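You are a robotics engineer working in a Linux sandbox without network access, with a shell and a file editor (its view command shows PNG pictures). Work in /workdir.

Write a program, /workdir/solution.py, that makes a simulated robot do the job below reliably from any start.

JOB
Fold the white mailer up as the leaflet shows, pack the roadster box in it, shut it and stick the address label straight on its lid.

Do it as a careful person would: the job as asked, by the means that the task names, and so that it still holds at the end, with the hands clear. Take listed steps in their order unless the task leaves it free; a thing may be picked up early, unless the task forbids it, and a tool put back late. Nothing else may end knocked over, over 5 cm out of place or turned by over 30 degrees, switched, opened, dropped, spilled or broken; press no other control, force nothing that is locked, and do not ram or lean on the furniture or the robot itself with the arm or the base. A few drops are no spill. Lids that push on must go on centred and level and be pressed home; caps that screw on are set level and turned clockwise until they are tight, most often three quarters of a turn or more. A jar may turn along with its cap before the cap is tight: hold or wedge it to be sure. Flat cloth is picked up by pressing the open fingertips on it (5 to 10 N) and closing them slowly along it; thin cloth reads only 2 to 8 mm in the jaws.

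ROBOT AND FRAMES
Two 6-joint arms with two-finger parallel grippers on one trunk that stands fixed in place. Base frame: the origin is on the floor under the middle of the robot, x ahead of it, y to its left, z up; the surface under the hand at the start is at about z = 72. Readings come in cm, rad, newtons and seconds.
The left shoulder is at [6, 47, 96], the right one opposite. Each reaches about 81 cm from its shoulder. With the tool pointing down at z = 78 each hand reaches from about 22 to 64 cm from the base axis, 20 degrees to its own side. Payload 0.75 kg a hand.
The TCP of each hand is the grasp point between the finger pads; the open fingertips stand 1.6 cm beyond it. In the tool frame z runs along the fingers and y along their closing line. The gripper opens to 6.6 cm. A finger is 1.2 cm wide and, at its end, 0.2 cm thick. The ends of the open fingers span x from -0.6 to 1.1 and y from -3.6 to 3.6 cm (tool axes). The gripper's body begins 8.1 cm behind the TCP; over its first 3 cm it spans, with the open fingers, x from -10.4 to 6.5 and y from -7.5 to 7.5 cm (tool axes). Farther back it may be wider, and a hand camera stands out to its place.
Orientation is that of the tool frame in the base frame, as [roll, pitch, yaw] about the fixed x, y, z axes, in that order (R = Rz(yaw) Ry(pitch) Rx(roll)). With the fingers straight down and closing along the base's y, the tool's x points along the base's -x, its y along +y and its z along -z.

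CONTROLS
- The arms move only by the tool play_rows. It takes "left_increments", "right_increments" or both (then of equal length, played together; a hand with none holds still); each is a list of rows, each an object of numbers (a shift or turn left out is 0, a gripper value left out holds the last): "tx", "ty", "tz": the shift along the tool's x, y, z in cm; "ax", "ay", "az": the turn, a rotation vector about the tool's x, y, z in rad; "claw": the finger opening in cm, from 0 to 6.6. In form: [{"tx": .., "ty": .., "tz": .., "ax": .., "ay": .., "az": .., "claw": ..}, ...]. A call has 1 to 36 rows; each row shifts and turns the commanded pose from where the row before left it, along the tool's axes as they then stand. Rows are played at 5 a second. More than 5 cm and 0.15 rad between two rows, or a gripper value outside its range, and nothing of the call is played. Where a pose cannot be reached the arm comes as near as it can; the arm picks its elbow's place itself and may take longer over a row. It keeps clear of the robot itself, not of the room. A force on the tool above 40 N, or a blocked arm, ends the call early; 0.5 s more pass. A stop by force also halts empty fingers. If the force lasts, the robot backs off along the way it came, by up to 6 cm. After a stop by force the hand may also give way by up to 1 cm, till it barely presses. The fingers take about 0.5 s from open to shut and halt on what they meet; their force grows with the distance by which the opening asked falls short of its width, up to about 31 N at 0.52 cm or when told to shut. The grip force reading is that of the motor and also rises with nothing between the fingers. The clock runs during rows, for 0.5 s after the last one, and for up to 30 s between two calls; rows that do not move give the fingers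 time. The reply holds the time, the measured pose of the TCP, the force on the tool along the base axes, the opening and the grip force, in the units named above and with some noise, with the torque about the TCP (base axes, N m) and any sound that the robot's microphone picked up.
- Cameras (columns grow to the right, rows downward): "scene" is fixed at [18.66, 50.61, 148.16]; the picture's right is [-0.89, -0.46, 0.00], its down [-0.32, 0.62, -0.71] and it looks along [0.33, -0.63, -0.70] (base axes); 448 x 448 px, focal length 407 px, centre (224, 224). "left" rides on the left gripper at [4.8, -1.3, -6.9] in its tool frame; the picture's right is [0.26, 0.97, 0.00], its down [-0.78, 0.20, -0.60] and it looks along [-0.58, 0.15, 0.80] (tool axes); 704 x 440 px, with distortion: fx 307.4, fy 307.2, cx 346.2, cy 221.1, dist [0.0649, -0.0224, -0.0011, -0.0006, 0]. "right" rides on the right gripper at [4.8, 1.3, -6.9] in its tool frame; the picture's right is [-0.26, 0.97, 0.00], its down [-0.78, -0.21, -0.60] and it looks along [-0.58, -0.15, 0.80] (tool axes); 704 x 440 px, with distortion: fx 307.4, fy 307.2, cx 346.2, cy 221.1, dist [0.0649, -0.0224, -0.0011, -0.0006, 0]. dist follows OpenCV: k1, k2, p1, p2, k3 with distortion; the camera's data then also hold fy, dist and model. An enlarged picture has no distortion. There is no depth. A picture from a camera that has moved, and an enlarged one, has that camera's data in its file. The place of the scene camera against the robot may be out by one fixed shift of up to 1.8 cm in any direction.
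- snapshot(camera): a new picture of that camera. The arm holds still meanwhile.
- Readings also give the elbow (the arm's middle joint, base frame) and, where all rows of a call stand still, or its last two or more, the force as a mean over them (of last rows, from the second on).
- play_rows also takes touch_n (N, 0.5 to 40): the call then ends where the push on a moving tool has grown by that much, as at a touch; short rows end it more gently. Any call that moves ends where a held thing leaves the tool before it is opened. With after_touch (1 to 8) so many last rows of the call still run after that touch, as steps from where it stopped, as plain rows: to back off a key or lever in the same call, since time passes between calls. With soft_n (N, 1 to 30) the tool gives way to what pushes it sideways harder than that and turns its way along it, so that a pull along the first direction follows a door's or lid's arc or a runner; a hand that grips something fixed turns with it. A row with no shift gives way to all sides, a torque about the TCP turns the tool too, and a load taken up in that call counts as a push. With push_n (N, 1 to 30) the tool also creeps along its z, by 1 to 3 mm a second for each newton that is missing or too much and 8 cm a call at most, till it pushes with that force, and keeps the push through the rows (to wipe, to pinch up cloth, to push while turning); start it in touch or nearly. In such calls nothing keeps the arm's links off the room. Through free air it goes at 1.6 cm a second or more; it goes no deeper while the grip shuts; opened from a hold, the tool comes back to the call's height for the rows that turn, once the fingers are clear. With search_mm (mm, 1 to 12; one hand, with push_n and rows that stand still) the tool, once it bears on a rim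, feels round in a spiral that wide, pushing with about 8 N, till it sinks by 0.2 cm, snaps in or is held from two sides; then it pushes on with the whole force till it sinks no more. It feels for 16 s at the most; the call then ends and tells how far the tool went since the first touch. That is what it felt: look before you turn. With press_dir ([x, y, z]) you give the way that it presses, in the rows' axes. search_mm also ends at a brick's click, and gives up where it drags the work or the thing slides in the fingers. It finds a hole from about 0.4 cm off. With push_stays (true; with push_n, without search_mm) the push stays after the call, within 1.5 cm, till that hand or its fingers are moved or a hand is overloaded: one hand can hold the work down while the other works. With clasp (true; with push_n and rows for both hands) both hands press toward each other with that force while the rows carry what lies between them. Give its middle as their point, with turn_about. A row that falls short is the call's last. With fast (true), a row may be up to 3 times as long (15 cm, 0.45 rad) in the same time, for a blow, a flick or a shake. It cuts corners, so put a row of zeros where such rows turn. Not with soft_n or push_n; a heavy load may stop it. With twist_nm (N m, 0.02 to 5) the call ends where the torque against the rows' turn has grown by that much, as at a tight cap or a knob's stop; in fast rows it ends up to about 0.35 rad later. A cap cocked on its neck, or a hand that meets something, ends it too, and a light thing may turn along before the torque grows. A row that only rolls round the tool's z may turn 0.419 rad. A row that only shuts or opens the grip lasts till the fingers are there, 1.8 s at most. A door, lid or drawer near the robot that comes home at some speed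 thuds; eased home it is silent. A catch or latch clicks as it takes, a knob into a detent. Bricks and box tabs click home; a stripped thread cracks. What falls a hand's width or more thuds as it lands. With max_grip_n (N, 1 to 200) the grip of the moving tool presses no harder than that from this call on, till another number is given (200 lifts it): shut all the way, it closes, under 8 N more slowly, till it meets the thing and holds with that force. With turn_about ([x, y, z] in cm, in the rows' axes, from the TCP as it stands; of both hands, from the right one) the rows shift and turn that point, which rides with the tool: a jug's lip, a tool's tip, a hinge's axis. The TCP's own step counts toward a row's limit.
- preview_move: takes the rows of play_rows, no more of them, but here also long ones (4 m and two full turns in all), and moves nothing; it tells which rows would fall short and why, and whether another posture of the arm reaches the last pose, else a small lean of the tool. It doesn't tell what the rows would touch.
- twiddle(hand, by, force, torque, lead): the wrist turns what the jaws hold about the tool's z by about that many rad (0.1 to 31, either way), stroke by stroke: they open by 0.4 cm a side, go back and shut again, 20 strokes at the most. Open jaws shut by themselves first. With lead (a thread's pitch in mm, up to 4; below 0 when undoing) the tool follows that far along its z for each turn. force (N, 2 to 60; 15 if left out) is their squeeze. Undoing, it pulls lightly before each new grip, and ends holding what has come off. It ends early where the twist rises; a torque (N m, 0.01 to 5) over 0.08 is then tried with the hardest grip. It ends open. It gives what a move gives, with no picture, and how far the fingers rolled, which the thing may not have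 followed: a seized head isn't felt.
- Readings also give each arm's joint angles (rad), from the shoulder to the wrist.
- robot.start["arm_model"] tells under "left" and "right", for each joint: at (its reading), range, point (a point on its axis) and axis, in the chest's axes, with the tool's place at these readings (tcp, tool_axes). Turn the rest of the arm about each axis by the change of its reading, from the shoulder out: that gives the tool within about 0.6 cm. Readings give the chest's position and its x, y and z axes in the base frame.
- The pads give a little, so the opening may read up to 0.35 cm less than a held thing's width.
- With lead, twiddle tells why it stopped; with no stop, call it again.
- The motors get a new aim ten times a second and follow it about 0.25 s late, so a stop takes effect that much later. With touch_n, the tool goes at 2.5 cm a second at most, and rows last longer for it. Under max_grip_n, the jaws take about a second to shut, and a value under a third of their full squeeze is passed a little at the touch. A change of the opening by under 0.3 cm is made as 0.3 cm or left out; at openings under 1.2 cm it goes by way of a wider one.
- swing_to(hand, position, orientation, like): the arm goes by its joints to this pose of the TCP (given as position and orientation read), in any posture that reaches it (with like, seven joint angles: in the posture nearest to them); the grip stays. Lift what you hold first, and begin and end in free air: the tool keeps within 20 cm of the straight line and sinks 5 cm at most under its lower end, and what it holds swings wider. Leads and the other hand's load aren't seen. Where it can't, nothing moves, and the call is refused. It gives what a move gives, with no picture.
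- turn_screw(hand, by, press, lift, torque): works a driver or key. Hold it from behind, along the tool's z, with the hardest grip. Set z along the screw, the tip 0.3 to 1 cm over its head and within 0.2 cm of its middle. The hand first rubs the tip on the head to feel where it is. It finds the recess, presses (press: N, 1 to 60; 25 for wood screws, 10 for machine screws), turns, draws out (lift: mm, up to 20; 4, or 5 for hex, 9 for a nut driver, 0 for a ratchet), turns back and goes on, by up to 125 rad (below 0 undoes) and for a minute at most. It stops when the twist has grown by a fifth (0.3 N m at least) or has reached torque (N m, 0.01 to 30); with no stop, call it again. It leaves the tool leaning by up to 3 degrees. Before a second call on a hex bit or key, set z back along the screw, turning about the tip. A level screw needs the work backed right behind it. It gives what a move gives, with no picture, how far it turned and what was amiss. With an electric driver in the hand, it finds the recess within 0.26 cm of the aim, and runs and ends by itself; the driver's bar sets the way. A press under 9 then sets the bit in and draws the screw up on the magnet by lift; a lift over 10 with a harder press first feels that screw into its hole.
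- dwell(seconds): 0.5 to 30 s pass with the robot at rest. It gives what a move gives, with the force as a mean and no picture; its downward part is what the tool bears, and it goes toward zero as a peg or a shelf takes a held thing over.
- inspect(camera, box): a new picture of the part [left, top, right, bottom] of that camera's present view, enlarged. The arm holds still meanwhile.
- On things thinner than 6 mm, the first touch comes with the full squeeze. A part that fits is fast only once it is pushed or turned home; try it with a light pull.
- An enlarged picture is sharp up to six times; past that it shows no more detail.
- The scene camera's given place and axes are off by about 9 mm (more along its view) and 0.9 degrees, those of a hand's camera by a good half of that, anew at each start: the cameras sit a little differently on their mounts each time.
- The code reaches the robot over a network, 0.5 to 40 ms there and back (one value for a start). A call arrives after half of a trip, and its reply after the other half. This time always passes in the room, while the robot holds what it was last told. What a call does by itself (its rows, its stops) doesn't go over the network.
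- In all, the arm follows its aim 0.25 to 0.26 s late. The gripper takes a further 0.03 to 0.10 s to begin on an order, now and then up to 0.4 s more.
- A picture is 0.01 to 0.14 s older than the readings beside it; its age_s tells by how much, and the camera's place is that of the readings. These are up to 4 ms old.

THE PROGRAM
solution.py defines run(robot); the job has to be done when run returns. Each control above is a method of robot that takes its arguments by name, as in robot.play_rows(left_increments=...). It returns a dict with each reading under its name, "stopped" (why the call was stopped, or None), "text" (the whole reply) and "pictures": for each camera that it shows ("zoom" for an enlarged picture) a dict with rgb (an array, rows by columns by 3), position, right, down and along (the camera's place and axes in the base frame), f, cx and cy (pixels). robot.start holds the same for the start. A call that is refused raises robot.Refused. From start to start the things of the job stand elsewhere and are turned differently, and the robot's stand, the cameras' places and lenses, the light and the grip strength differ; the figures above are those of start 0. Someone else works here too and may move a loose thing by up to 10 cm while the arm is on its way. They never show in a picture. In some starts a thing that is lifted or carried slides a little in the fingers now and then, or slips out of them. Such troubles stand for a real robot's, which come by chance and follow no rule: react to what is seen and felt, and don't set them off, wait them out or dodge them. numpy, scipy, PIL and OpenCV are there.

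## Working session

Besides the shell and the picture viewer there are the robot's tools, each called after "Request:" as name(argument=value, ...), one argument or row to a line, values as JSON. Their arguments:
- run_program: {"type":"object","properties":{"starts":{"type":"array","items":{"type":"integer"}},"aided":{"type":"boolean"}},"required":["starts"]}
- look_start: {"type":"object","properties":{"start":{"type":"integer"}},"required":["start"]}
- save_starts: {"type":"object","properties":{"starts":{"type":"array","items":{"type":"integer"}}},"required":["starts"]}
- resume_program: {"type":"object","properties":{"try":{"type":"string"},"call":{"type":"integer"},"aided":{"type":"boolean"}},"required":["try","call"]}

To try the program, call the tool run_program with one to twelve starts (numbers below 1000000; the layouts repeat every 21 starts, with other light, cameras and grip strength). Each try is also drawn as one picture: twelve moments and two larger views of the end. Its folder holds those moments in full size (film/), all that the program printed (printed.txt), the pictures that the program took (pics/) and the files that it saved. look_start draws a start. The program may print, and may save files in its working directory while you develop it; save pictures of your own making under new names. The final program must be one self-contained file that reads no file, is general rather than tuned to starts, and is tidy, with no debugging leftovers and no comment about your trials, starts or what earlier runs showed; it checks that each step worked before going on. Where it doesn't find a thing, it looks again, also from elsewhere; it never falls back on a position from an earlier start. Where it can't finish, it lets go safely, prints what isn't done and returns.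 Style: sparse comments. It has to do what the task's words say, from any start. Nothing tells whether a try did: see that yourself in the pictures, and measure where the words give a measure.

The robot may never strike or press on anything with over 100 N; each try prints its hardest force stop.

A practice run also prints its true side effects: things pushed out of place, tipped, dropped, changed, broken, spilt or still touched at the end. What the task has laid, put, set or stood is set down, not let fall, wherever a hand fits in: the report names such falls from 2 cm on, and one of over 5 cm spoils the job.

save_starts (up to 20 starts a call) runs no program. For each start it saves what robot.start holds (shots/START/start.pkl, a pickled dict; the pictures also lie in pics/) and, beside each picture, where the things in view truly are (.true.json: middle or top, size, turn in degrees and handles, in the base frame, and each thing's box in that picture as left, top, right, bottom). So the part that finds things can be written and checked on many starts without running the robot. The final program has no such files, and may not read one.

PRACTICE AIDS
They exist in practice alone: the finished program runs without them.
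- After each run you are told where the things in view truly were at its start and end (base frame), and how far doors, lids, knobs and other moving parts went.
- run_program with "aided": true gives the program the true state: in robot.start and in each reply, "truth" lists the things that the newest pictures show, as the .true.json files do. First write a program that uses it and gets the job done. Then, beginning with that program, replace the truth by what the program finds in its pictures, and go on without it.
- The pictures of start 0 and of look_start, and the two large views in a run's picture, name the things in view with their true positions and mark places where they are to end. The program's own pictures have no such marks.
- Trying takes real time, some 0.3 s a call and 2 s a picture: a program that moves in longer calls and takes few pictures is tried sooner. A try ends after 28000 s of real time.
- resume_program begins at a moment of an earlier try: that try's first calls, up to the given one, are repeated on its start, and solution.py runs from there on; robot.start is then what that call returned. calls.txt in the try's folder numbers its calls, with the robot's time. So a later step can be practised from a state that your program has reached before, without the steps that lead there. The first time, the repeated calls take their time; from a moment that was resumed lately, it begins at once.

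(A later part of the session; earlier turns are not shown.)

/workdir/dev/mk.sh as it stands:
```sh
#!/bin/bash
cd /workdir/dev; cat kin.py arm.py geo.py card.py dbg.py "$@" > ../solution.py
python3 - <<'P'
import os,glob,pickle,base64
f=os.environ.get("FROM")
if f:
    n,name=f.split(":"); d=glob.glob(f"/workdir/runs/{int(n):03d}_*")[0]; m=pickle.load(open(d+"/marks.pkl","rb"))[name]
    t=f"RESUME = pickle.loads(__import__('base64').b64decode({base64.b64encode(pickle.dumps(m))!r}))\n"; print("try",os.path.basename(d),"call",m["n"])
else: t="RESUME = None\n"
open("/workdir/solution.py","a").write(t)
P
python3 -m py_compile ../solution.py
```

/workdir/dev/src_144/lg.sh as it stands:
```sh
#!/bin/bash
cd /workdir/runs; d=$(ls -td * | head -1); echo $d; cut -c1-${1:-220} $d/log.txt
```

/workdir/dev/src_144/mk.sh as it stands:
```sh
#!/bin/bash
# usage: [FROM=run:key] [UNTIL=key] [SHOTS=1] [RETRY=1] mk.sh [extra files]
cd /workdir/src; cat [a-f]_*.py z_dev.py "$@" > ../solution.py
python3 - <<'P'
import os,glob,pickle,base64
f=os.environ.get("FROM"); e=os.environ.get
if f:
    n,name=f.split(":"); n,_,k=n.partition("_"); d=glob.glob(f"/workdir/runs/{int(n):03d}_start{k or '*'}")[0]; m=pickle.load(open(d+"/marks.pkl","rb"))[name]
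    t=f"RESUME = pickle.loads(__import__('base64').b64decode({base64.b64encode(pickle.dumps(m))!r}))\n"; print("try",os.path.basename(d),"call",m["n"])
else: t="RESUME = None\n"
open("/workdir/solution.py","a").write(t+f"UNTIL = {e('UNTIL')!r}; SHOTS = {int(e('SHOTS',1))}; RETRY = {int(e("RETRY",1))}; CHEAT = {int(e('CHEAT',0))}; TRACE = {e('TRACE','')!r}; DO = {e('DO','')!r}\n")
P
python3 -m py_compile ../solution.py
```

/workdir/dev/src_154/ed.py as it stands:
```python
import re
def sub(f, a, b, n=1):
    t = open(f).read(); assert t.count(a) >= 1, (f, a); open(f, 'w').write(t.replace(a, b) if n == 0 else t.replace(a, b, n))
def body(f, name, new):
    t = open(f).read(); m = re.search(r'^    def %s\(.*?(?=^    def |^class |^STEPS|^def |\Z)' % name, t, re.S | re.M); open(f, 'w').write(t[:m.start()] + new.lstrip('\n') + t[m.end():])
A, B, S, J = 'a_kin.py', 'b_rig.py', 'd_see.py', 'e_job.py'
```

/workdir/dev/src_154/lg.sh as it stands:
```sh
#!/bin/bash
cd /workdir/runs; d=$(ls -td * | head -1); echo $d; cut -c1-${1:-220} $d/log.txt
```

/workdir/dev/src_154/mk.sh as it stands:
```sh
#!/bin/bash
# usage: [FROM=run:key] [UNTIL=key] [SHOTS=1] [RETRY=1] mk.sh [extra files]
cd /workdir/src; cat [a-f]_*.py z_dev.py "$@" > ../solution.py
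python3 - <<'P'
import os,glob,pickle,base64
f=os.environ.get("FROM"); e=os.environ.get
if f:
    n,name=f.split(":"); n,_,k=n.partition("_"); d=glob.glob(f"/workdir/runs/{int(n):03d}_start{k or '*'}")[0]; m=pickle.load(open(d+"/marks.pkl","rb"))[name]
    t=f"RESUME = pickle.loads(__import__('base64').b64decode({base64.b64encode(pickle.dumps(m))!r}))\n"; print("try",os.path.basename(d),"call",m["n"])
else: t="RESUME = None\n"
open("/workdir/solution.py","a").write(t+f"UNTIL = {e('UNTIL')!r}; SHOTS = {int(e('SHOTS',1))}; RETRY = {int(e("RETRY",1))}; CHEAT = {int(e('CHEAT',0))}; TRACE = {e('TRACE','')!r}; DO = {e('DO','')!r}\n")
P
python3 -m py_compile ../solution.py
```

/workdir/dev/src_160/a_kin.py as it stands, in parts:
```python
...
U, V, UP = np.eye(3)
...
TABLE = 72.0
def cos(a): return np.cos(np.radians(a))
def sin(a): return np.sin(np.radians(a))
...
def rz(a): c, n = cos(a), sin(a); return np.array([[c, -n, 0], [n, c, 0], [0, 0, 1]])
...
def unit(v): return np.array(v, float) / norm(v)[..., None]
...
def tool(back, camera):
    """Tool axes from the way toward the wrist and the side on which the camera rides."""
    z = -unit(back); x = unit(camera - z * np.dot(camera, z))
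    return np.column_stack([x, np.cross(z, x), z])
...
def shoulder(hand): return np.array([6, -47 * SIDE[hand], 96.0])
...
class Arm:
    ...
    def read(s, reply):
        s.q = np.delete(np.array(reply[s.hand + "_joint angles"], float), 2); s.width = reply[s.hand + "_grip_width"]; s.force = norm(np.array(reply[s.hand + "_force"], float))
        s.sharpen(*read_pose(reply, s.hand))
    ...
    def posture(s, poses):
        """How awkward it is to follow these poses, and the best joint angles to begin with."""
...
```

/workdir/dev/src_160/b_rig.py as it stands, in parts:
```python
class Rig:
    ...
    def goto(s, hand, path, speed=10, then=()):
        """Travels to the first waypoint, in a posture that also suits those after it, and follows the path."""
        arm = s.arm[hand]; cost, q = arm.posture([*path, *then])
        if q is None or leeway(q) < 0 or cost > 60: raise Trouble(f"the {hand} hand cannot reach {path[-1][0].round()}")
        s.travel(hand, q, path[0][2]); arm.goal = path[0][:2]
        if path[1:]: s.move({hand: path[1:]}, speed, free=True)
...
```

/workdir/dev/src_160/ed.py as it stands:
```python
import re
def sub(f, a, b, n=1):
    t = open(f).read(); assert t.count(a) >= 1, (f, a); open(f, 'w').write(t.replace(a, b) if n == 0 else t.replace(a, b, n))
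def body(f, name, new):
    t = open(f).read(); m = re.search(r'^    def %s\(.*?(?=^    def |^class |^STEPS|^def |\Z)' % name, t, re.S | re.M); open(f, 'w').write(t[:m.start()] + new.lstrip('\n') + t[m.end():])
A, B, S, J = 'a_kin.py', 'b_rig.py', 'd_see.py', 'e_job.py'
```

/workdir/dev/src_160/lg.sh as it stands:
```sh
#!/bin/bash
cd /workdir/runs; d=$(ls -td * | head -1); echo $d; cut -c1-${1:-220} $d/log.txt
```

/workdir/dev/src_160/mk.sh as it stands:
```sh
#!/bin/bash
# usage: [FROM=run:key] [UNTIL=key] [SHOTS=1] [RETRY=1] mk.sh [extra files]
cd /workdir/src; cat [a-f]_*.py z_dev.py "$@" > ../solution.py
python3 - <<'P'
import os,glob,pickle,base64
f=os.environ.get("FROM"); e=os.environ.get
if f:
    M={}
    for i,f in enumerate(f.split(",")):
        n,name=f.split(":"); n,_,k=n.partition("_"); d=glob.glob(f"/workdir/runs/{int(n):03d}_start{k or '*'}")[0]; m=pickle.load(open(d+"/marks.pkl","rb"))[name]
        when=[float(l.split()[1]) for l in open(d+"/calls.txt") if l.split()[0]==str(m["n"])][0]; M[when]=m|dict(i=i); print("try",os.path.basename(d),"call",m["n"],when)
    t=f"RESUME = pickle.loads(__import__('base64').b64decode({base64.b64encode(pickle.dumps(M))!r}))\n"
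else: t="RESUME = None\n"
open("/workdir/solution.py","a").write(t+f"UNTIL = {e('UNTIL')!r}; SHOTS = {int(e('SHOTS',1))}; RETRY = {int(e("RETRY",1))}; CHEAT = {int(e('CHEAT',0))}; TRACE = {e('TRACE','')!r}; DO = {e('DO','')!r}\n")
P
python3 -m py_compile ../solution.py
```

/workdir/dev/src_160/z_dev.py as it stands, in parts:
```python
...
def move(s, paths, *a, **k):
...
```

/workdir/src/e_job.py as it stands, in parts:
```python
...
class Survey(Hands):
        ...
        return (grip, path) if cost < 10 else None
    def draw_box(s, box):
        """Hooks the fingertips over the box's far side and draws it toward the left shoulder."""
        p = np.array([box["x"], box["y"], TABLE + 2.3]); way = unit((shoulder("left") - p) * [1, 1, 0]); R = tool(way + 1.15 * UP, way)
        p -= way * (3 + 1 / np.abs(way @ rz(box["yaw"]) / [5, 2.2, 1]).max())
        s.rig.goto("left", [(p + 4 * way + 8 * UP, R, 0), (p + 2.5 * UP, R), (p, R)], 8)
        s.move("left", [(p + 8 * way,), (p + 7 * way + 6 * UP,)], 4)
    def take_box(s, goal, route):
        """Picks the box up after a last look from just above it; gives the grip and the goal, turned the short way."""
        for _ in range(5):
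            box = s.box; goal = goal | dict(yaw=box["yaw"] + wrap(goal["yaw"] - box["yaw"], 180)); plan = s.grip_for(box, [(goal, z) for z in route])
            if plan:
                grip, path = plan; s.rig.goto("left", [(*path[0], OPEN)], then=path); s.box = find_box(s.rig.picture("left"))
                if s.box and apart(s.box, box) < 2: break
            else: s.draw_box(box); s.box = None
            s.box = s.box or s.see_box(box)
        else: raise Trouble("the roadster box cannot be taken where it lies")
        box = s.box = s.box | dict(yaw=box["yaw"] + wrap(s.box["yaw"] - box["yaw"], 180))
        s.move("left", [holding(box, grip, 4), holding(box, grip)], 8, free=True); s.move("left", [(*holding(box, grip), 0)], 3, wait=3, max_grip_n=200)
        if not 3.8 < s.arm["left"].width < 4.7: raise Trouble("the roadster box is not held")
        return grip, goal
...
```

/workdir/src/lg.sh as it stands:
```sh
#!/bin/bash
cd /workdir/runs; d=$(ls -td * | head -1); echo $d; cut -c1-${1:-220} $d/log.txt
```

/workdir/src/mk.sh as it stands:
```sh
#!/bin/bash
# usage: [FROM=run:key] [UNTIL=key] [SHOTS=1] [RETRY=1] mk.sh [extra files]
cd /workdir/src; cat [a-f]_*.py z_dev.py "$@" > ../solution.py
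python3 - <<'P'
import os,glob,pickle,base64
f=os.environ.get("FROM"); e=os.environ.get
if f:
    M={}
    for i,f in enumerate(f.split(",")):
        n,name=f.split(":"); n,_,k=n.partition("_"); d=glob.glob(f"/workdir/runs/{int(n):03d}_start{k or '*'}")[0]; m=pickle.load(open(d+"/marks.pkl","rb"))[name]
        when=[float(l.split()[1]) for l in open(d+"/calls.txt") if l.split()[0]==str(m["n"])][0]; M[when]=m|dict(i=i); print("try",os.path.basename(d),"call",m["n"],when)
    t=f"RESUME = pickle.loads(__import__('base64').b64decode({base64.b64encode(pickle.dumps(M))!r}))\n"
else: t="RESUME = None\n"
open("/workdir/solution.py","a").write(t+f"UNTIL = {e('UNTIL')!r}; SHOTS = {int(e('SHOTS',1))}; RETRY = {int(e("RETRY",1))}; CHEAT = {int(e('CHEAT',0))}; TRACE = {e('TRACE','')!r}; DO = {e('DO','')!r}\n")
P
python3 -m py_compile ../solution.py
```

```bash
cd /workdir/src; python3 - <<'P'
exec(open('ed.py').read())
t=open(J).read(); a=t.index('    def draw_box'); b=t.index('    def take_box')
t=t[:a]+'''    def draw_box(s, box):
        """Hooks the fingertips over the box's far side and draws it toward the left shoulder."""
        p = np.array([box["x"], box["y"], TABLE + 2.4]); way = unit((shoulder("left") - p) * [1, 1, 0])
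        p -= way * (3 + 1 / np.abs(way @ rz(box["yaw"]) / [5, 2.2, 1]).max())
        R = min((tool(sin(by) * way + cos(by) * UP, way) for by in (38, 45, 52)), key=lambda R: s.arm["left"].posture([(p, R)])[0] + 30 * R[2, 2])
        s.rig.goto("left", [(p + 4 * way + 8 * UP, R, 0), (p + 2.5 * UP, R), (p, R)], 8)
        s.move("left", [(p + 8 * way,), (p + 7 * way + 6 * UP,)], 4)
'''+t[b:]
open(J,'w').write(t)
P
FROM=160_start43:pack DO='for h in SIDE: s.arm[h].read(robot.start); s.arm[h].claw = OPEN; s.rig.sync(h)
THEN="pack"' UNTIL=left_wing TRACE=draw_box ./mk.sh; grep -n "robot" z_dev.py | grep "names" 
```

```text
Traceback (most recent call last):
  File "<stdin>", line 6, in <module>
IndexError: list index out of range
```

```bash
cd /workdir/src; FROM=160_43:pack DO='for h in SIDE: s.arm[h].read(D.robot.start); s.arm[h].claw = OPEN; s.rig.sync(h)
THEN="pack"' UNTIL=left_wing TRACE=draw_box ./mk.sh
```

```text
try 160_start43 call 459 700.4
```

Request:
resume_program(
  try="160_start43",
  call=492,
  aided=true,
)

```text
start 43: the program ran to its end; ended at 794 s after 46 calls; force stops 0; side effects: none; picture: runs/161_start43/film.png
truly, at the start (base frame, cm): white mailer middle [32.9, -14.3, 72.1], turned -121.0 degrees; roadster box middle [53.3, 19.5, 73.7], turned 170.0 degrees; white mailer inside top [33.3, -14.5, 72.3], turned -121.0 degrees; address label middle [55.3, -39.5, 79.5], turned -72.0 degrees; white mailer left inner wall middle [41.5, -0.1, 72.1], turned to 0.0 degrees (shut 90.0, open 0.0); white mailer left wall top middle [40.1, -2.4, 72.1], turned to 0.0 degrees (shut 90.0, open 0.0); white mailer left outer wall middle [38.7, -4.7, 72.1], turned to -0.0 degrees (shut 90.0, open 0.0); white mailer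 left front ear middle [32.0, -1.3, 72.1], turned to -0.0 degrees (shut 90.0, open 0.0); white mailer left back ear middle [44.9, -9.0, 72.1], turned to 0.0 degrees (shut 90.0, open 0.0); label feeder middle [59.4, -38.1, 75.7], turned -72.0 degrees; white mailer left lid wing middle [50.9, -14.2, 72.1], turned to 0.0 degrees (shut 90.0, open 0.0); white mailer right lid wing middle [41.1, -30.3, 72.1], turned to 0.0 degrees (shut 90.0, open 0.0); white mailer front wall middle [26.4, -10.4, 72.1], turned to 0.0 degrees (shut 90.0, open 0.0); white mailer back wall middle [39.5, -18.3, 72.1], turned to -0.0 degrees (shut 90.0, open 0.0); white mailer right back ear middle [33.8, -27.4, 72.1], turned to 0.0 degrees (shut 90.0, open 0.0); white mailer tuck flap middle [52.0, -25.9, 72.1], turned to 0.0 degrees (shut 90.0, open 0.0)
truly, at the end (base frame, cm): white mailer middle [35.8, 0.0, 72.1], turned -91.0 degrees; roadster box middle [35.1, 0.2, 74.0], turned 88.0 degrees; white mailer inside top [36.2, 0.0, 72.3], turned -91.0 degrees; address label middle [55.3, -39.5, 79.5], turned -72.0 degrees; white mailer tuck flap middle [45.0, -0.3, 88.5], turned to -0.0 degrees (shut 90.0, open 0.0); white mailer lid middle [42.7, -0.2, 81.8], turned to -18.4 degrees (shut 90.0, open 0.0); white mailer left lid wing middle [43.0, 9.2, 81.9], turned to 0.2 degrees (shut 90.0, open 0.0); white mailer left wall top middle [36.0, 8.5, 77.0], turned to 83.3 degrees (shut 90.0, open 0.0); white mailer right lid wing middle [42.5, -9.6, 81.9], turned to 0.8 degrees (shut 90.0, open 0.0); white mailer front wall middle [30.5, 0.1, 74.5], turned to 89.3 degrees (shut 90.0, open 0.0); white mailer left inner wall middle [36.0, 8.1, 74.7], turned to 95.8 degrees (shut 90.0, open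 0.0); white mailer left front ear middle [33.0, 8.6, 74.4], turned to 89.4 degrees (shut 90.0, open 0.0); white mailer right wall top middle [35.6, -8.5, 77.0], turned to 80.5 degrees (shut 90.0, open 0.0); white mailer left outer wall middle [36.0, 8.8, 74.6], turned to 89.4 degrees (shut 90.0, open 0.0); white mailer back wall middle [41.1, -0.1, 74.6], turned to 89.7 degrees (shut 90.0, open 0.0); white mailer right inner wall middle [35.6, -8.2, 74.7], turned to 98.5 degrees (shut 90.0, open 0.0)
truly, parts that move: white mailer left inner wall turns from 90 (shut) to 0 (open) degrees: 0 at the start, 0 to 109.7 on the way, 95.8 at the end; white mailer left wall top turns from 90 (shut) to 0 (open) degrees: 0 at the start, 0 to 98.7 on the way, 83.3 at the end; white mailer left outer wall turns from 90 (shut) to 0 (open) degrees: -0 at the start, -0 to 90.6 on the way, 89.4 at the end; white mailer left front ear turns from 90 (shut) to 0 (open) degrees: -0 at the start, -31.3 to 132.2 on the way, 89.4 at the end; white mailer left back ear turns from 90 (shut) to 0 (open) degrees: 0 at the start, -6.4 to 139.2 on the way, 89.4 at the end; white mailer left lid wing turns from 90 (shut) to 0 (open) degrees: 0 at the start, -0.1 to 1.4 on the way, 0.2 at the end; white mailer right lid wing turns from 90 (shut) to 0 (open) degrees: 0 at the start, 0 to 6.6 on the way, 0.8 at the end; white mailer front wall turns from 90 (shut) to 0 (open) degrees: 0 at the start, 0 to 149.1 on the way, 89.3 at the end
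```

```bash
cd /workdir/src; ./lg.sh 200
```

```text
161_start43
== pack @461 sim 735 real 2 cpu 1
  fit 467 r2.4 0.39 x=36.4+0.05 y=0.2-0.05 yaw=-91+0.1 LT=83-6 RT=80+16 RI=98-5 | lid=-17 flap=0
  box 470 true 63.4 16.5 z1.7 87 +0.3 +0.5 -2
     474 draw_box l [14.8 31.7 2.4] e[-0.1 -0. 0. ] w0.0 x=36.4 y=0.2 yaw=-91 F=89 B=90 lid=-16 LFE=89 LBE=89 LO=89 LT=83 LI=96 RFE=89 RBE=89 RO=90 RT=80 RI=98 
     475 draw_box l [18. 25.5 8.5] e[-0.1 -0.1 0.1] w0.0  
  box 480 true 57.3 19.6 z1.7 86 +0.0 +0.0 -0
  box 484 true 57.3 19.6 z1.7 86 -0.1 +0.2 +0
  [487] take_box: 
  carried [0.17 0.02 0.04] w 4.32 
  carried [0.17 0.05 0.09] w 4.32 
  fit 501 r2.4 0.38 x=36.4+0.11 y=0.2-0.09 yaw=-91-0.1 LT=83-5 RT=80+16 RI=98-5 | lid=-19 flap=-1
  box 504 true 35.7 0.4 z2.0 88 -0.3 -0.1 +0
== left_wing @504 sim 794 real 60 cpu 8
  label u 39.15 v 20.19 z 7.50 yaw 19 lid -18 flap -0
== end @505 sim 794 real 61 cpu 8
```

```bash
cd /workdir/src; python3 build.py /workdir/solution.py; wc /workdir/solution.py; python3 -m py_compile /workdir/solution.py; cp /workdir/solution.py /workdir/dev/final_162.py; grep -n "truth\|open(\|pickle" /workdir/solution.py; sed -n 1,60p /workdir/solution.py
```

```text
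unused: __call__
2361 lines
 2361 12284 96723 /workdir/solution.py
"""Folds a mailer from its flat blank, packs the roadster box in it, shuts it and labels it.

Lengths are in cm, forces in N, joint angles in rad and all other angles in degrees.
"""

import re
from contextlib import suppress

import cv2
import numpy as np
from scipy.ndimage import map_coordinates
from scipy.optimize import least_squares
from scipy.spatial.distance import cdist
from scipy.spatial.transform import Rotation


# Geometry

U, V, UP = np.eye(3)
ZERO = np.zeros(3)
TABLE = 72.0


def cos(a):
    return np.cos(np.radians(a))


def sin(a):
    return np.sin(np.radians(a))


def rx(a):
    c, n = cos(a), sin(a)
    return np.array([[1, 0, 0], [0, c, -n], [0, n, c]])


def ry(a):
    c, n = cos(a), sin(a)
    return np.array([[c, 0, n], [0, 1, 0], [-n, 0, c]])


def rz(a):
    c, n = cos(a), sin(a)
    return np.array([[c, -n, 0], [n, c, 0], [0, 0, 1]])


def rot(vector):
    return cv2.Rodrigues(np.array(vector, float))[0]


def rotvec(R):
    return Rotation.from_matrix(R).as_rotvec()


def norm(v):
    return np.linalg.norm(v, axis=-1)


def unit(v):
    return np.array(v, float) / norm(v)[..., None]
```

Request:
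run_program(
  starts=[20,63,65,67,69,70,72,74,76,78,80,82],
  aided=false,
)

```text
start 20: the program ran to its end; ended at 1106 s after 757 calls; force stops 0; side effects: none; picture: runs/162_start20/film.png
truly, at the start (base frame, cm): white mailer middle [30.1, -7.4, 72.1], turned -106.0 degrees; roadster box middle [50.6, 15.0, 73.7], turned -12.0 degrees; white mailer inside top [30.4, -7.5, 72.3], turned -106.0 degrees; address label middle [49.6, -35.3, 79.5], turned -126.0 degrees; label feeder middle [53.1, -37.9, 75.7], turned -126.0 degrees; white mailer right lid wing middle [42.1, -20.6, 72.1], turned to 0.0 degrees (shut 90.0, open 0.0); white mailer right back ear middle [34.3, -19.8, 72.1], turned to 0.0 degrees (shut 90.0, open 0.0); white mailer left front ear middle [25.8, 5.0, 72.1], turned to -0.0 degrees (shut 90.0, open 0.0); white mailer left outer wall middle [33.1, 3.4, 72.1], turned to -0.0 degrees (shut 90.0, open 0.0); white mailer left wall top middle [33.9, 6.1, 72.1], turned to 0.0 degrees (shut 90.0, open 0.0); white mailer left inner wall middle [34.6, 8.6, 72.1], turned to 0.0 degrees (shut 90.0, open 0.0); white mailer front wall middle [22.7, -5.3, 72.1], turned to 0.0 degrees (shut 90.0, open 0.0); white mailer lid middle [44.6, -11.5, 72.1], turned to -0.0 degrees (shut 90.0, open 0.0); white mailer left back ear middle [40.2, 0.9, 72.1], turned to 0.0 degrees (shut 90.0, open 0.0); white mailer tuck flap middle [51.5, -13.5, 72.1], turned to 0.0 degrees (shut 90.0, open 0.0); white mailer right inner wall middle [25.5, -23.4, 72.1], turned to 0.0 degrees (shut 90.0, open 0.0)
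truly, at the end (base frame, cm): white mailer inside top [40.2, -0.3, 72.3], turned -89.0 degrees; address label middle [39.9, -2.5, 76.9], turned -88.0 degrees; label feeder middle [53.1, -37.9, 75.7], turned -126.0 degrees; white mailer right wall top middle [39.9, -8.8, 77.0], turned to 87.6 degrees (shut 90.0, open 0.0); white mailer left wall top middle [39.7, 8.2, 77.0], turned to 83.9 degrees (shut 90.0, open 0.0); white mailer right outer wall middle [39.9, -9.2, 74.6], turned to 89.4 degrees (shut 90.0, open 0.0); white mailer right inner wall middle [39.9, -8.4, 74.6], turned to 91.6 degrees (shut 90.0, open 0.0); white mailer right lid wing middle [39.9, -8.0, 75.0], turned to 89.6 degrees (shut 90.0, open 0.0); white mailer left outer wall middle [39.7, 8.5, 74.6], turned to 89.4 degrees (shut 90.0, open 0.0); white mailer left inner wall middle [39.7, 7.8, 74.7], turned to 95.2 degrees (shut 90.0, open 0.0); white mailer left lid wing middle [39.8, 7.4, 75.0], turned to 90.3 degrees (shut 90.0, open 0.0); blue t-shirt middle [51.3, -67.1, 75.2], its own corners (two of the hem, then the upper outer ends) [[43.4, -67.5, 72.1], [50.6, -66.7, 72.1], [56.2, -76.9, 72.1], [45.8, -59.4, 72.1]], the middle of its top edge [59.7, -69.3, 72.5], 21% lying open; white mailer front wall middle [34.6, -0.4, 74.5], turned to 89.4 degrees (shut 90.0, open 0.0); white mailer tuck flap middle [34.9, -0.4, 74.4], turned to 88.0 degrees (shut 90.0, open 0.0); white mailer lid middle [39.9, -0.3, 76.7], turned to 91.4 degrees (shut 90.0, open 0.0)
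truly, parts that move: white mailer right lid wing turns from 90 (shut) to 0 (open) degrees: 0 at the start, 0 to 167.7 on the way, 89.6 at the end; white mailer right back ear turns from 90 (shut) to 0 (open) degrees: 0 at the start, -1.4 to 138.1 on the way, 89.4 at the end; white mailer left front ear turns from 90 (shut) to 0 (open) degrees: -0 at the start, -33.4 to 136.7 on the way, 89.4 at the end; white mailer left outer wall turns from 90 (shut) to 0 (open) degrees: -0 at the start, -0.1 to 90.5 on the way, 89.4 at the end; white mailer left wall top turns from 90 (shut) to 0 (open) degrees: 0 at the start, 0 to 98.9 on the way, 83.9 at the end; white mailer left inner wall turns from 90 (shut) to 0 (open) degrees: 0 at the start, 0 to 107.1 on the way, 95.2 at the end; white mailer front wall turns from 90 (shut) to 0 (open) degrees: 0 at the start, 0 to 149.5 on the way, 89.4 at the end; white mailer lid turns from 90 (shut) to 0 (open) degrees: -0 at the start, -26.4 to 91.5 on the way, 91.4 at the end

start 63: the program ran to its end; ended at 1193 s after 791 calls; force stops 0; side effects: none; picture: runs/162_start63/film.png
truly, at the start (base frame, cm): white mailer middle [37.8, -5.1, 72.1], turned -73.0 degrees; roadster box middle [53.3, 22.5, 73.7], turned 136.0 degrees; white mailer inside top [38.2, -5.0, 72.3], turned -73.0 degrees; address label middle [51.1, -34.1, 79.5], turned -127.0 degrees; white mailer left back ear middle [41.8, 7.4, 72.1], turned to 0.0 degrees (shut 90.0, open 0.0); white mailer left wall top middle [33.6, 8.3, 72.1], turned to 0.0 degrees (shut 90.0, open 0.0); white mailer left outer wall middle [34.4, 5.6, 72.1], turned to -0.0 degrees (shut 90.0, open 0.0); white mailer left lid wing middle [49.6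, 8.5, 72.1], turned to 0.0 degrees (shut 90.0, open 0.0); white mailer left inner wall middle [32.8, 10.8, 72.1], turned to 0.0 degrees (shut 90.0, open 0.0); white mailer back wall middle [45.1, -2.8, 72.1], turned to -0.0 degrees (shut 90.0, open 0.0); white mailer lid middle [52.3, -0.6, 72.1], turned to -0.0 degrees (shut 90.0, open 0.0); white mailer left front ear middle [27.4, 2.9, 72.1], turned to -0.0 degrees (shut 90.0, open 0.0); white mailer tuck flap middle [59.1, 1.6, 72.1], turned to 0.0 degrees (shut 90.0, open 0.0); white mailer front wall middle [30.5, -7.4, 72.1], turned to 0.0 degrees (shut 90.0, open 0.0); white mailer right lid wing middle [55.2, -9.5, 72.1], turned to 0.0 degrees (shut 90.0, open 0.0); white mailer right back ear middle [48.2, -13.1, 72.1], turned to 0.0 degrees (shut 90.0, open 0.0)
truly, at the end (base frame, cm): white mailer middle [40.5, -1.4, 72.1], turned -92.0 degrees; white mailer inside top [40.9, -1.5, 72.3], turned -92.0 degrees; address label middle [40.7, -3.4, 76.9], turned -91.0 degrees; label feeder middle [54.5, -36.7, 75.7], turned -127.0 degrees; white mailer right wall top middle [40.3, -10.0, 77.0], turned to 90.3 degrees (shut 90.0, open 0.0); white mailer right outer wall middle [40.3, -10.3, 74.6], turned to 89.4 degrees (shut 90.0, open 0.0); white mailer left wall top middle [40.8, 7.1, 77.0], turned to 82.5 degrees (shut 90.0, open 0.0); white mailer right inner wall middle [40.3, -9.6, 74.6], turned to 88.9 degrees (shut 90.0, open 0.0); white mailer right lid wing middle [40.3, -9.2, 75.0], turned to 88.6 degrees (shut 90.0, open 0.0); white mailer left outer wall middle [40.8, 7.4, 74.6], turned to 89.5 degrees (shut 90.0, open 0.0); white mailer left inner wall middle [40.8, 6.7, 74.7], turned to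 96.6 degrees (shut 90.0, open 0.0); white mailer left lid wing middle [40.8, 6.3, 75.0], turned to 88.7 degrees (shut 90.0, open 0.0); white mailer front wall middle [35.3, -1.3, 74.5], turned to 89.3 degrees (shut 90.0, open 0.0); white mailer tuck flap middle [35.6, -1.3, 74.4], turned to 88.0 degrees (shut 90.0, open 0.0); white mailer lid middle [40.6, -1.4, 76.7], turned to 91.4 degrees (shut 90.0, open 0.0)
truly, parts that move: white mailer left back ear turns from 90 (shut) to 0 (open) degrees: 0 at the start, -4.4 to 139.4 on the way, 89.5 at the end; white mailer left wall top turns from 90 (shut) to 0 (open) degrees: 0 at the start, 0 to 98.5 on the way, 82.5 at the end; white mailer left outer wall turns from 90 (shut) to 0 (open) degrees: -0 at the start, -0.1 to 90.5 on the way, 89.5 at the end; white mailer left lid wing turns from 90 (shut) to 0 (open) degrees: 0 at the start, -2.2 to 165.2 on the way, 88.7 at the end; white mailer left inner wall turns from 90 (shut) to 0 (open) degrees: 0 at the start, 0 to 111.3 on the way, 96.6 at the end; white mailer back wall turns from 90 (shut) to 0 (open) degrees: -0 at the start, -0 to 132.1 on the way, 91.2 at the end; white mailer lid turns from 90 (shut) to 0 (open) degrees: -0 at the start, -19.2 to 91.5 on the way, 91.4 at the end; white mailer left front ear turns from 90 (shut) to 0 (open) degrees: -0 at the start, -31.6 to 131.9 on the way, 89.4 at the end

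start 65: the program ran to its end; ended at 1186 s after 861 calls; force stops 0; side effects: none; picture: runs/162_start65/film.png
truly, at the start (base frame, cm): white mailer middle [26.8, -6.6, 72.1], turned -90.0 degrees; roadster box middle [45.3, 11.2, 73.7], turned -39.0 degrees; white mailer inside top [27.2, -6.6, 72.3], turned -90.0 degrees; address label middle [41.4, -34.8, 79.5], turned -98.0 degrees; label feeder middle [45.7, -35.4, 75.7], turned -98.0 degrees; white mailer left back ear middle [34.4, 4.1, 72.1], turned to 0.0 degrees (shut 90.0, open 0.0); white mailer left lid wing middle [42.2, 2.7, 72.1], turned to 0.0 degrees (shut 90.0, open 0.0); white mailer left outer wall middle [26.9, 4.6, 72.1], turned to -0.0 degrees (shut 90.0, open 0.0); white mailer left wall top middle [26.9, 7.4, 72.1], turned to 0.0 degrees (shut 90.0, open 0.0); white mailer left inner wall middle [26.9, 10.0, 72.1], turned to 0.0 degrees (shut 90.0, open 0.0); white mailer back wall middle [34.5, -6.7, 72.1], turned to -0.0 degrees (shut 90.0, open 0.0); white mailer lid middle [42.0, -6.7, 72.1], turned to -0.0 degrees (shut 90.0, open 0.0); white mailer left front ear middle [19.4, 4.2, 72.1], turned to -0.0 degrees (shut 90.0, open 0.0); white mailer right inner wall middle [26.8, -23.3, 72.1], turned to 0.0 degrees (shut 90.0, open 0.0); white mailer right wall top middle [26.8, -20.6, 72.1], turned to 0.0 degrees (shut 90.0, open 0.0); white mailer tuck flap middle [49.1, -6.7, 72.1], turned to 0.0 degrees (shut 90.0, open 0.0)
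truly, at the end (base frame, cm): white mailer middle [41.2, -1.1, 72.1], turned -90.0 degrees; white mailer inside top [41.6, -1.1, 72.3], turned -90.0 degrees; address label middle [26.8, -35.0, 91.9], turned -177.0 degrees; label feeder middle [45.8, -35.4, 75.7], turned -99.0 degrees; white mailer right wall top middle [41.2, -9.7, 77.0], turned to 87.5 degrees (shut 90.0, open 0.0); white mailer right outer wall middle [41.2, -10.0, 74.6], turned to 89.4 degrees (shut 90.0, open 0.0); white mailer left wall top middle [41.2, 7.4, 77.0], turned to 81.2 degrees (shut 90.0, open 0.0); white mailer right inner wall middle [41.2, -9.3, 74.6], turned to 91.7 degrees (shut 90.0, open 0.0); white mailer right lid wing middle [41.2, -8.9, 75.0], turned to 88.9 degrees (shut 90.0, open 0.0); white mailer left outer wall middle [41.2, 7.7, 74.6], turned to 89.5 degrees (shut 90.0, open 0.0); white mailer left inner wall middle [41.2, 7.0, 74.7], turned to 98.2 degrees (shut 90.0, open 0.0); white mailer left lid wing middle [41.2, 6.6, 75.0], turned to 90.5 degrees (shut 90.0, open 0.0); white mailer front wall middle [35.9, -1.1, 74.5], turned to 89.3 degrees (shut 90.0, open 0.0); white mailer tuck flap middle [36.2, -1.2, 74.4], turned to 87.9 degrees (shut 90.0, open 0.0); white mailer lid middle [41.3, -1.1, 76.7], turned to 91.5 degrees (shut 90.0, open 0.0)
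truly, parts that move: white mailer left back ear turns from 90 (shut) to 0 (open) degrees: 0 at the start, -6.2 to 139.9 on the way, 89.5 at the end; white mailer left lid wing turns from 90 (shut) to 0 (open) degrees: 0 at the start, -0.4 to 170.3 on the way, 90.5 at the end; white mailer left outer wall turns from 90 (shut) to 0 (open) degrees: -0 at the start, -0.1 to 90.5 on the way, 89.5 at the end; white mailer left wall top turns from 90 (shut) to 0 (open) degrees: 0 at the start, 0 to 99.1 on the way, 81.2 at the end; white mailer left inner wall turns from 90 (shut) to 0 (open) degrees: 0 at the start, 0 to 112.5 on the way, 98.2 at the end; white mailer back wall turns from 90 (shut) to 0 (open) degrees: -0 at the start, -0 to 135 on the way, 91.1 at the end; white mailer lid turns from 90 (shut) to 0 (open) degrees: -0 at the start, -20.1 to 91.5 on the way, 91.5 at the end; white mailer left front ear turns from 90 (shut) to 0 (open) degrees: -0 at the start, -30.7 to 135.2 on the way, 89.4 at the end
Trying again: the label stayed on its feeder
Trying again: the label is not seen
Trying again: the label is not seen
Trying again: the label is not seen
Trying again: the label is not seen
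Trying again: the label is not seen
Not done: stick the label on; press the label down straight

start 67: the program ran to its end; ended at 1159 s after 786 calls; force stops 0; side effects: none; picture: runs/162_start67/film.png
truly, at the start (base frame, cm): white mailer middle [37.1, -18.5, 72.1], turned -36.0 degrees; roadster box middle [49.3, 21.7, 73.7], turned 88.0 degrees; white mailer inside top [37.3, -18.1, 72.3], turned -36.0 degrees; address label middle [41.1, -39.3, 79.5], turned -119.0 degrees; label feeder middle [44.9, -41.4, 75.7], turned -119.0 degrees; white mailer right front ear middle [41.4, -30.9, 72.1], turned to -0.0 degrees (shut 90.0, open 0.0); white mailer left lid wing middle [38.5, -0.6, 72.1], turned to 0.0 degrees (shut 90.0, open 0.0); white mailer left back ear middle [32.8, -6.1, 72.1], turned to 0.0 degrees (shut 90.0, open 0.0); white mailer right outer wall middle [46.2, -25.1, 72.1], turned to -0.0 degrees (shut 90.0, open 0.0); white mailer front wall middle [32.6, -24.6, 72.1], turned to 0.0 degrees (shut 90.0, open 0.0); white mailer right wall top middle [48.4, -26.7, 72.1], turned to 0.0 degrees (shut 90.0, open 0.0); white mailer right inner wall middle [50.6, -28.3, 72.1], turned to 0.0 degrees (shut 90.0, open 0.0); white mailer lid middle [46.0, -6.2, 72.1], turned to -0.0 degrees (shut 90.0, open 0.0); white mailer tuck flap middle [50.2, -0.5, 72.1], turned to 0.0 degrees (shut 90.0, open 0.0); white mailer left wall top middle [25.8, -10.2, 72.1], turned to 0.0 degrees (shut 90.0, open 0.0); white mailer left inner wall middle [23.6, -8.7, 72.1], turned to 0.0 degrees (shut 90.0, open 0.0)
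truly, at the end (base frame, cm): white mailer middle [40.4, -1.3, 72.1], turned -91.0 degrees; white mailer inside top [40.8, -1.3, 72.3], turned -91.0 degrees; address label middle [40.8, -3.2, 76.9], turned -90.0 degrees; label feeder middle [44.9, -41.4, 75.7], turned -119.0 degrees; white mailer right wall top middle [40.3, -9.8, 76.9], turned to 91.4 degrees (shut 90.0, open 0.0); white mailer left wall top middle [40.5, 7.3, 77.0], turned to 82.6 degrees (shut 90.0, open 0.0); white mailer right outer wall middle [40.3, -10.1, 74.6], turned to 89.4 degrees (shut 90.0, open 0.0); white mailer right inner wall middle [40.3, -9.4, 74.6], turned to 87.7 degrees (shut 90.0, open 0.0); white mailer right lid wing middle [40.3, -9.0, 75.0], turned to 88.6 degrees (shut 90.0, open 0.0); white mailer left outer wall middle [40.5, 7.6, 74.6], turned to 89.4 degrees (shut 90.0, open 0.0); white mailer left inner wall middle [40.5, 6.9, 74.7], turned to 96.5 degrees (shut 90.0, open 0.0); white mailer left lid wing middle [40.5, 6.4, 75.0], turned to 91.5 degrees (shut 90.0, open 0.0); white mailer front wall middle [35.1, -1.2, 74.5], turned to 89.4 degrees (shut 90.0, open 0.0); white mailer tuck flap middle [35.4, -1.2, 74.4], turned to 88.0 degrees (shut 90.0, open 0.0); white mailer lid middle [40.4, -1.3, 76.7], turned to 91.4 degrees (shut 90.0, open 0.0)
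truly, parts that move: white mailer right front ear turns from 90 (shut) to 0 (open) degrees: -0 at the start, -41.5 to 139.5 on the way, 89.4 at the end; white mailer left lid wing turns from 90 (shut) to 0 (open) degrees: 0 at the start, 0 to 171.8 on the way, 91.5 at the end; white mailer left back ear turns from 90 (shut) to 0 (open) degrees: 0 at the start, -5.2 to 137.3 on the way, 89.5 at the end; white mailer right outer wall turns from 90 (shut) to 0 (open) degrees: -0 at the start, -0.1 to 90.5 on the way, 89.4 at the end; white mailer front wall turns from 90 (shut) to 0 (open) degrees: 0 at the start, 0 to 149.7 on the way, 89.4 at the end; white mailer right wall top turns from 90 (shut) to 0 (open) degrees: 0 at the start, 0 to 99.2 on the way, 91.4 at the end; white mailer right inner wall turns from 90 (shut) to 0 (open) degrees: 0 at the start, 0 to 107.5 on the way, 87.7 at the end; white mailer lid turns from 90 (shut) to 0 (open) degrees: -0 at the start, -22.5 to 91.5 on the way, 91.4 at the end

start 69: the program ran to its end; ended at 1074 s after 716 calls; force stops 0; side effects: none; picture: runs/162_start69/film.png
truly, at the start (base frame, cm): white mailer middle [32.4, -4.0, 72.1], turned -51.0 degrees; roadster box middle [53.0, 19.2, 73.7], turned 128.0 degrees; white mailer inside top [32.7, -3.8, 72.3], turned -51.0 degrees; address label middle [40.6, -40.8, 79.5], turned -95.0 degrees; white mailer left back ear middle [31.4, 9.0, 72.1], turned to 0.0 degrees (shut 90.0, open 0.0); white mailer left lid wing middle [38.2, 12.9, 72.1], turned to 0.0 degrees (shut 90.0, open 0.0); white mailer right front ear middle [33.4, -17.1, 72.1], turned to -0.0 degrees (shut 90.0, open 0.0); white mailer left outer wall middle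 [25.2, 4.6, 72.1], turned to -0.0 degrees (shut 90.0, open 0.0); white mailer back wall middle [38.3, 0.8, 72.1], turned to -0.0 degrees (shut 90.0, open 0.0); white mailer left wall top middle [23.5, 6.7, 72.1], turned to 0.0 degrees (shut 90.0, open 0.0); white mailer right inner wall middle [43.0, -16.9, 72.1], turned to 0.0 degrees (shut 90.0, open 0.0); white mailer right wall top middle [41.3, -14.8, 72.1], turned to 0.0 degrees (shut 90.0, open 0.0); white mailer lid middle [44.1, 5.6, 72.1], turned to -0.0 degrees (shut 90.0, open 0.0); white mailer right outer wall middle [39.6, -12.7, 72.1], turned to -0.0 degrees (shut 90.0, open 0.0); white mailer left inner wall middle [21.8, 8.8, 72.1], turned to 0.0 degrees (shut 90.0, open 0.0); white mailer tuck flap middle [49.6, 10.1, 72.1], turned to 0.0 degrees (shut 90.0, open 0.0)
truly, at the end (base frame, cm): white mailer inside top [40.4, -0.5, 72.3], turned -91.0 degrees; address label middle [40.1, -2.3, 76.9], turned -90.0 degrees; label feeder middle [44.9, -41.2, 75.7], turned -95.0 degrees; white mailer right wall top middle [39.9, -9.0, 76.9], turned to 93.5 degrees (shut 90.0, open 0.0); white mailer left wall top middle [40.1, 8.1, 77.0], turned to 83.0 degrees (shut 90.0, open 0.0); white mailer right outer wall middle [39.9, -9.3, 74.6], turned to 89.4 degrees (shut 90.0, open 0.0); white mailer right inner wall middle [39.9, -8.6, 74.6], turned to 85.6 degrees (shut 90.0, open 0.0); white mailer right lid wing middle [39.9, -8.2, 75.0], turned to 90.3 degrees (shut 90.0, open 0.0); white mailer left outer wall middle [40.2, 8.4, 74.6], turned to 89.4 degrees (shut 90.0, open 0.0); white mailer left inner wall middle [40.1, 7.7, 74.7], turned to 96.1 degrees (shut 90.0, open 0.0); white mailer left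 lid wing middle [40.1, 7.3, 75.0], turned to 88.9 degrees (shut 90.0, open 0.0); white mailer front wall middle [34.7, -0.4, 74.5], turned to 89.4 degrees (shut 90.0, open 0.0); white mailer tuck flap middle [35.0, -0.4, 74.4], turned to 88.0 degrees (shut 90.0, open 0.0); white mailer lid middle [40.1, -0.5, 76.7], turned to 91.4 degrees (shut 90.0, open 0.0)
truly, parts that move: white mailer left back ear turns from 90 (shut) to 0 (open) degrees: 0 at the start, -4.5 to 137.7 on the way, 89.5 at the end; white mailer left lid wing turns from 90 (shut) to 0 (open) degrees: 0 at the start, -0.2 to 166.6 on the way, 88.9 at the end; white mailer right front ear turns from 90 (shut) to 0 (open) degrees: -0 at the start, -39.7 to 138.2 on the way, 89.4 at the end; white mailer left outer wall turns from 90 (shut) to 0 (open) degrees: -0 at the start, -0.1 to 90.5 on the way, 89.4 at the end; white mailer back wall turns from 90 (shut) to 0 (open) degrees: -0 at the start, -0 to 135.2 on the way, 91.2 at the end; white mailer left wall top turns from 90 (shut) to 0 (open) degrees: 0 at the start, 0 to 98.9 on the way, 83 at the end; white mailer right inner wall turns from 90 (shut) to 0 (open) degrees: 0 at the start, 0 to 107.6 on the way, 85.6 at the end; white mailer right wall top turns from 90 (shut) to 0 (open) degrees: 0 at the start, 0 to 99.2 on the way, 93.5 at the end

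start 70: the program ran to its end; ended at 1108 s after 753 calls; force stops 0; side effects: none; picture: runs/162_start70/film.png
truly, at the start (base frame, cm): white mailer middle [35.3, -5.4, 72.1], turned -106.0 degrees; roadster box middle [43.4, 20.7, 73.7], turned -155.0 degrees; white mailer inside top [35.7, -5.5, 72.3], turned -106.0 degrees; address label middle [39.6, -34.6, 79.5], turned -83.0 degrees; white mailer left front ear middle [31.1, 7.0, 72.1], turned to -0.0 degrees (shut 90.0, open 0.0); white mailer left wall top middle [39.2, 8.0, 72.1], turned to 0.0 degrees (shut 90.0, open 0.0); white mailer left inner wall middle [40.0, 10.6, 72.1], turned to 0.0 degrees (shut 90.0, open 0.0); white mailer left outer wall middle [38.5, 5.4, 72.1], turned to -0.0 degrees (shut 90.0, open 0.0); white mailer right outer wall middle [32.2, -16.2, 72.1], turned to -0.0 degrees (shut 90.0, open 0.0); white mailer right wall top middle [31.4, -18.8, 72.1], turned to 0.0 degrees (shut 90.0, open 0.0); white mailer right front ear middle [25.1, -13.6, 72.1], turned to -0.0 degrees (shut 90.0, open 0.0); white mailer right inner wall middle [30.7, -21.4, 72.1], turned to 0.0 degrees (shut 90.0, open 0.0); white mailer left back ear middle [45.5, 2.8, 72.1], turned to 0.0 degrees (shut 90.0, open 0.0); white mailer right back ear middle [39.6, -17.8, 72.1], turned to 0.0 degrees (shut 90.0, open 0.0); white mailer front wall middle [28.0, -3.3, 72.1], turned to 0.0 degrees (shut 90.0, open 0.0); white mailer back wall middle [42.7, -7.5, 72.1], turned to -0.0 degrees (shut 90.0, open 0.0)
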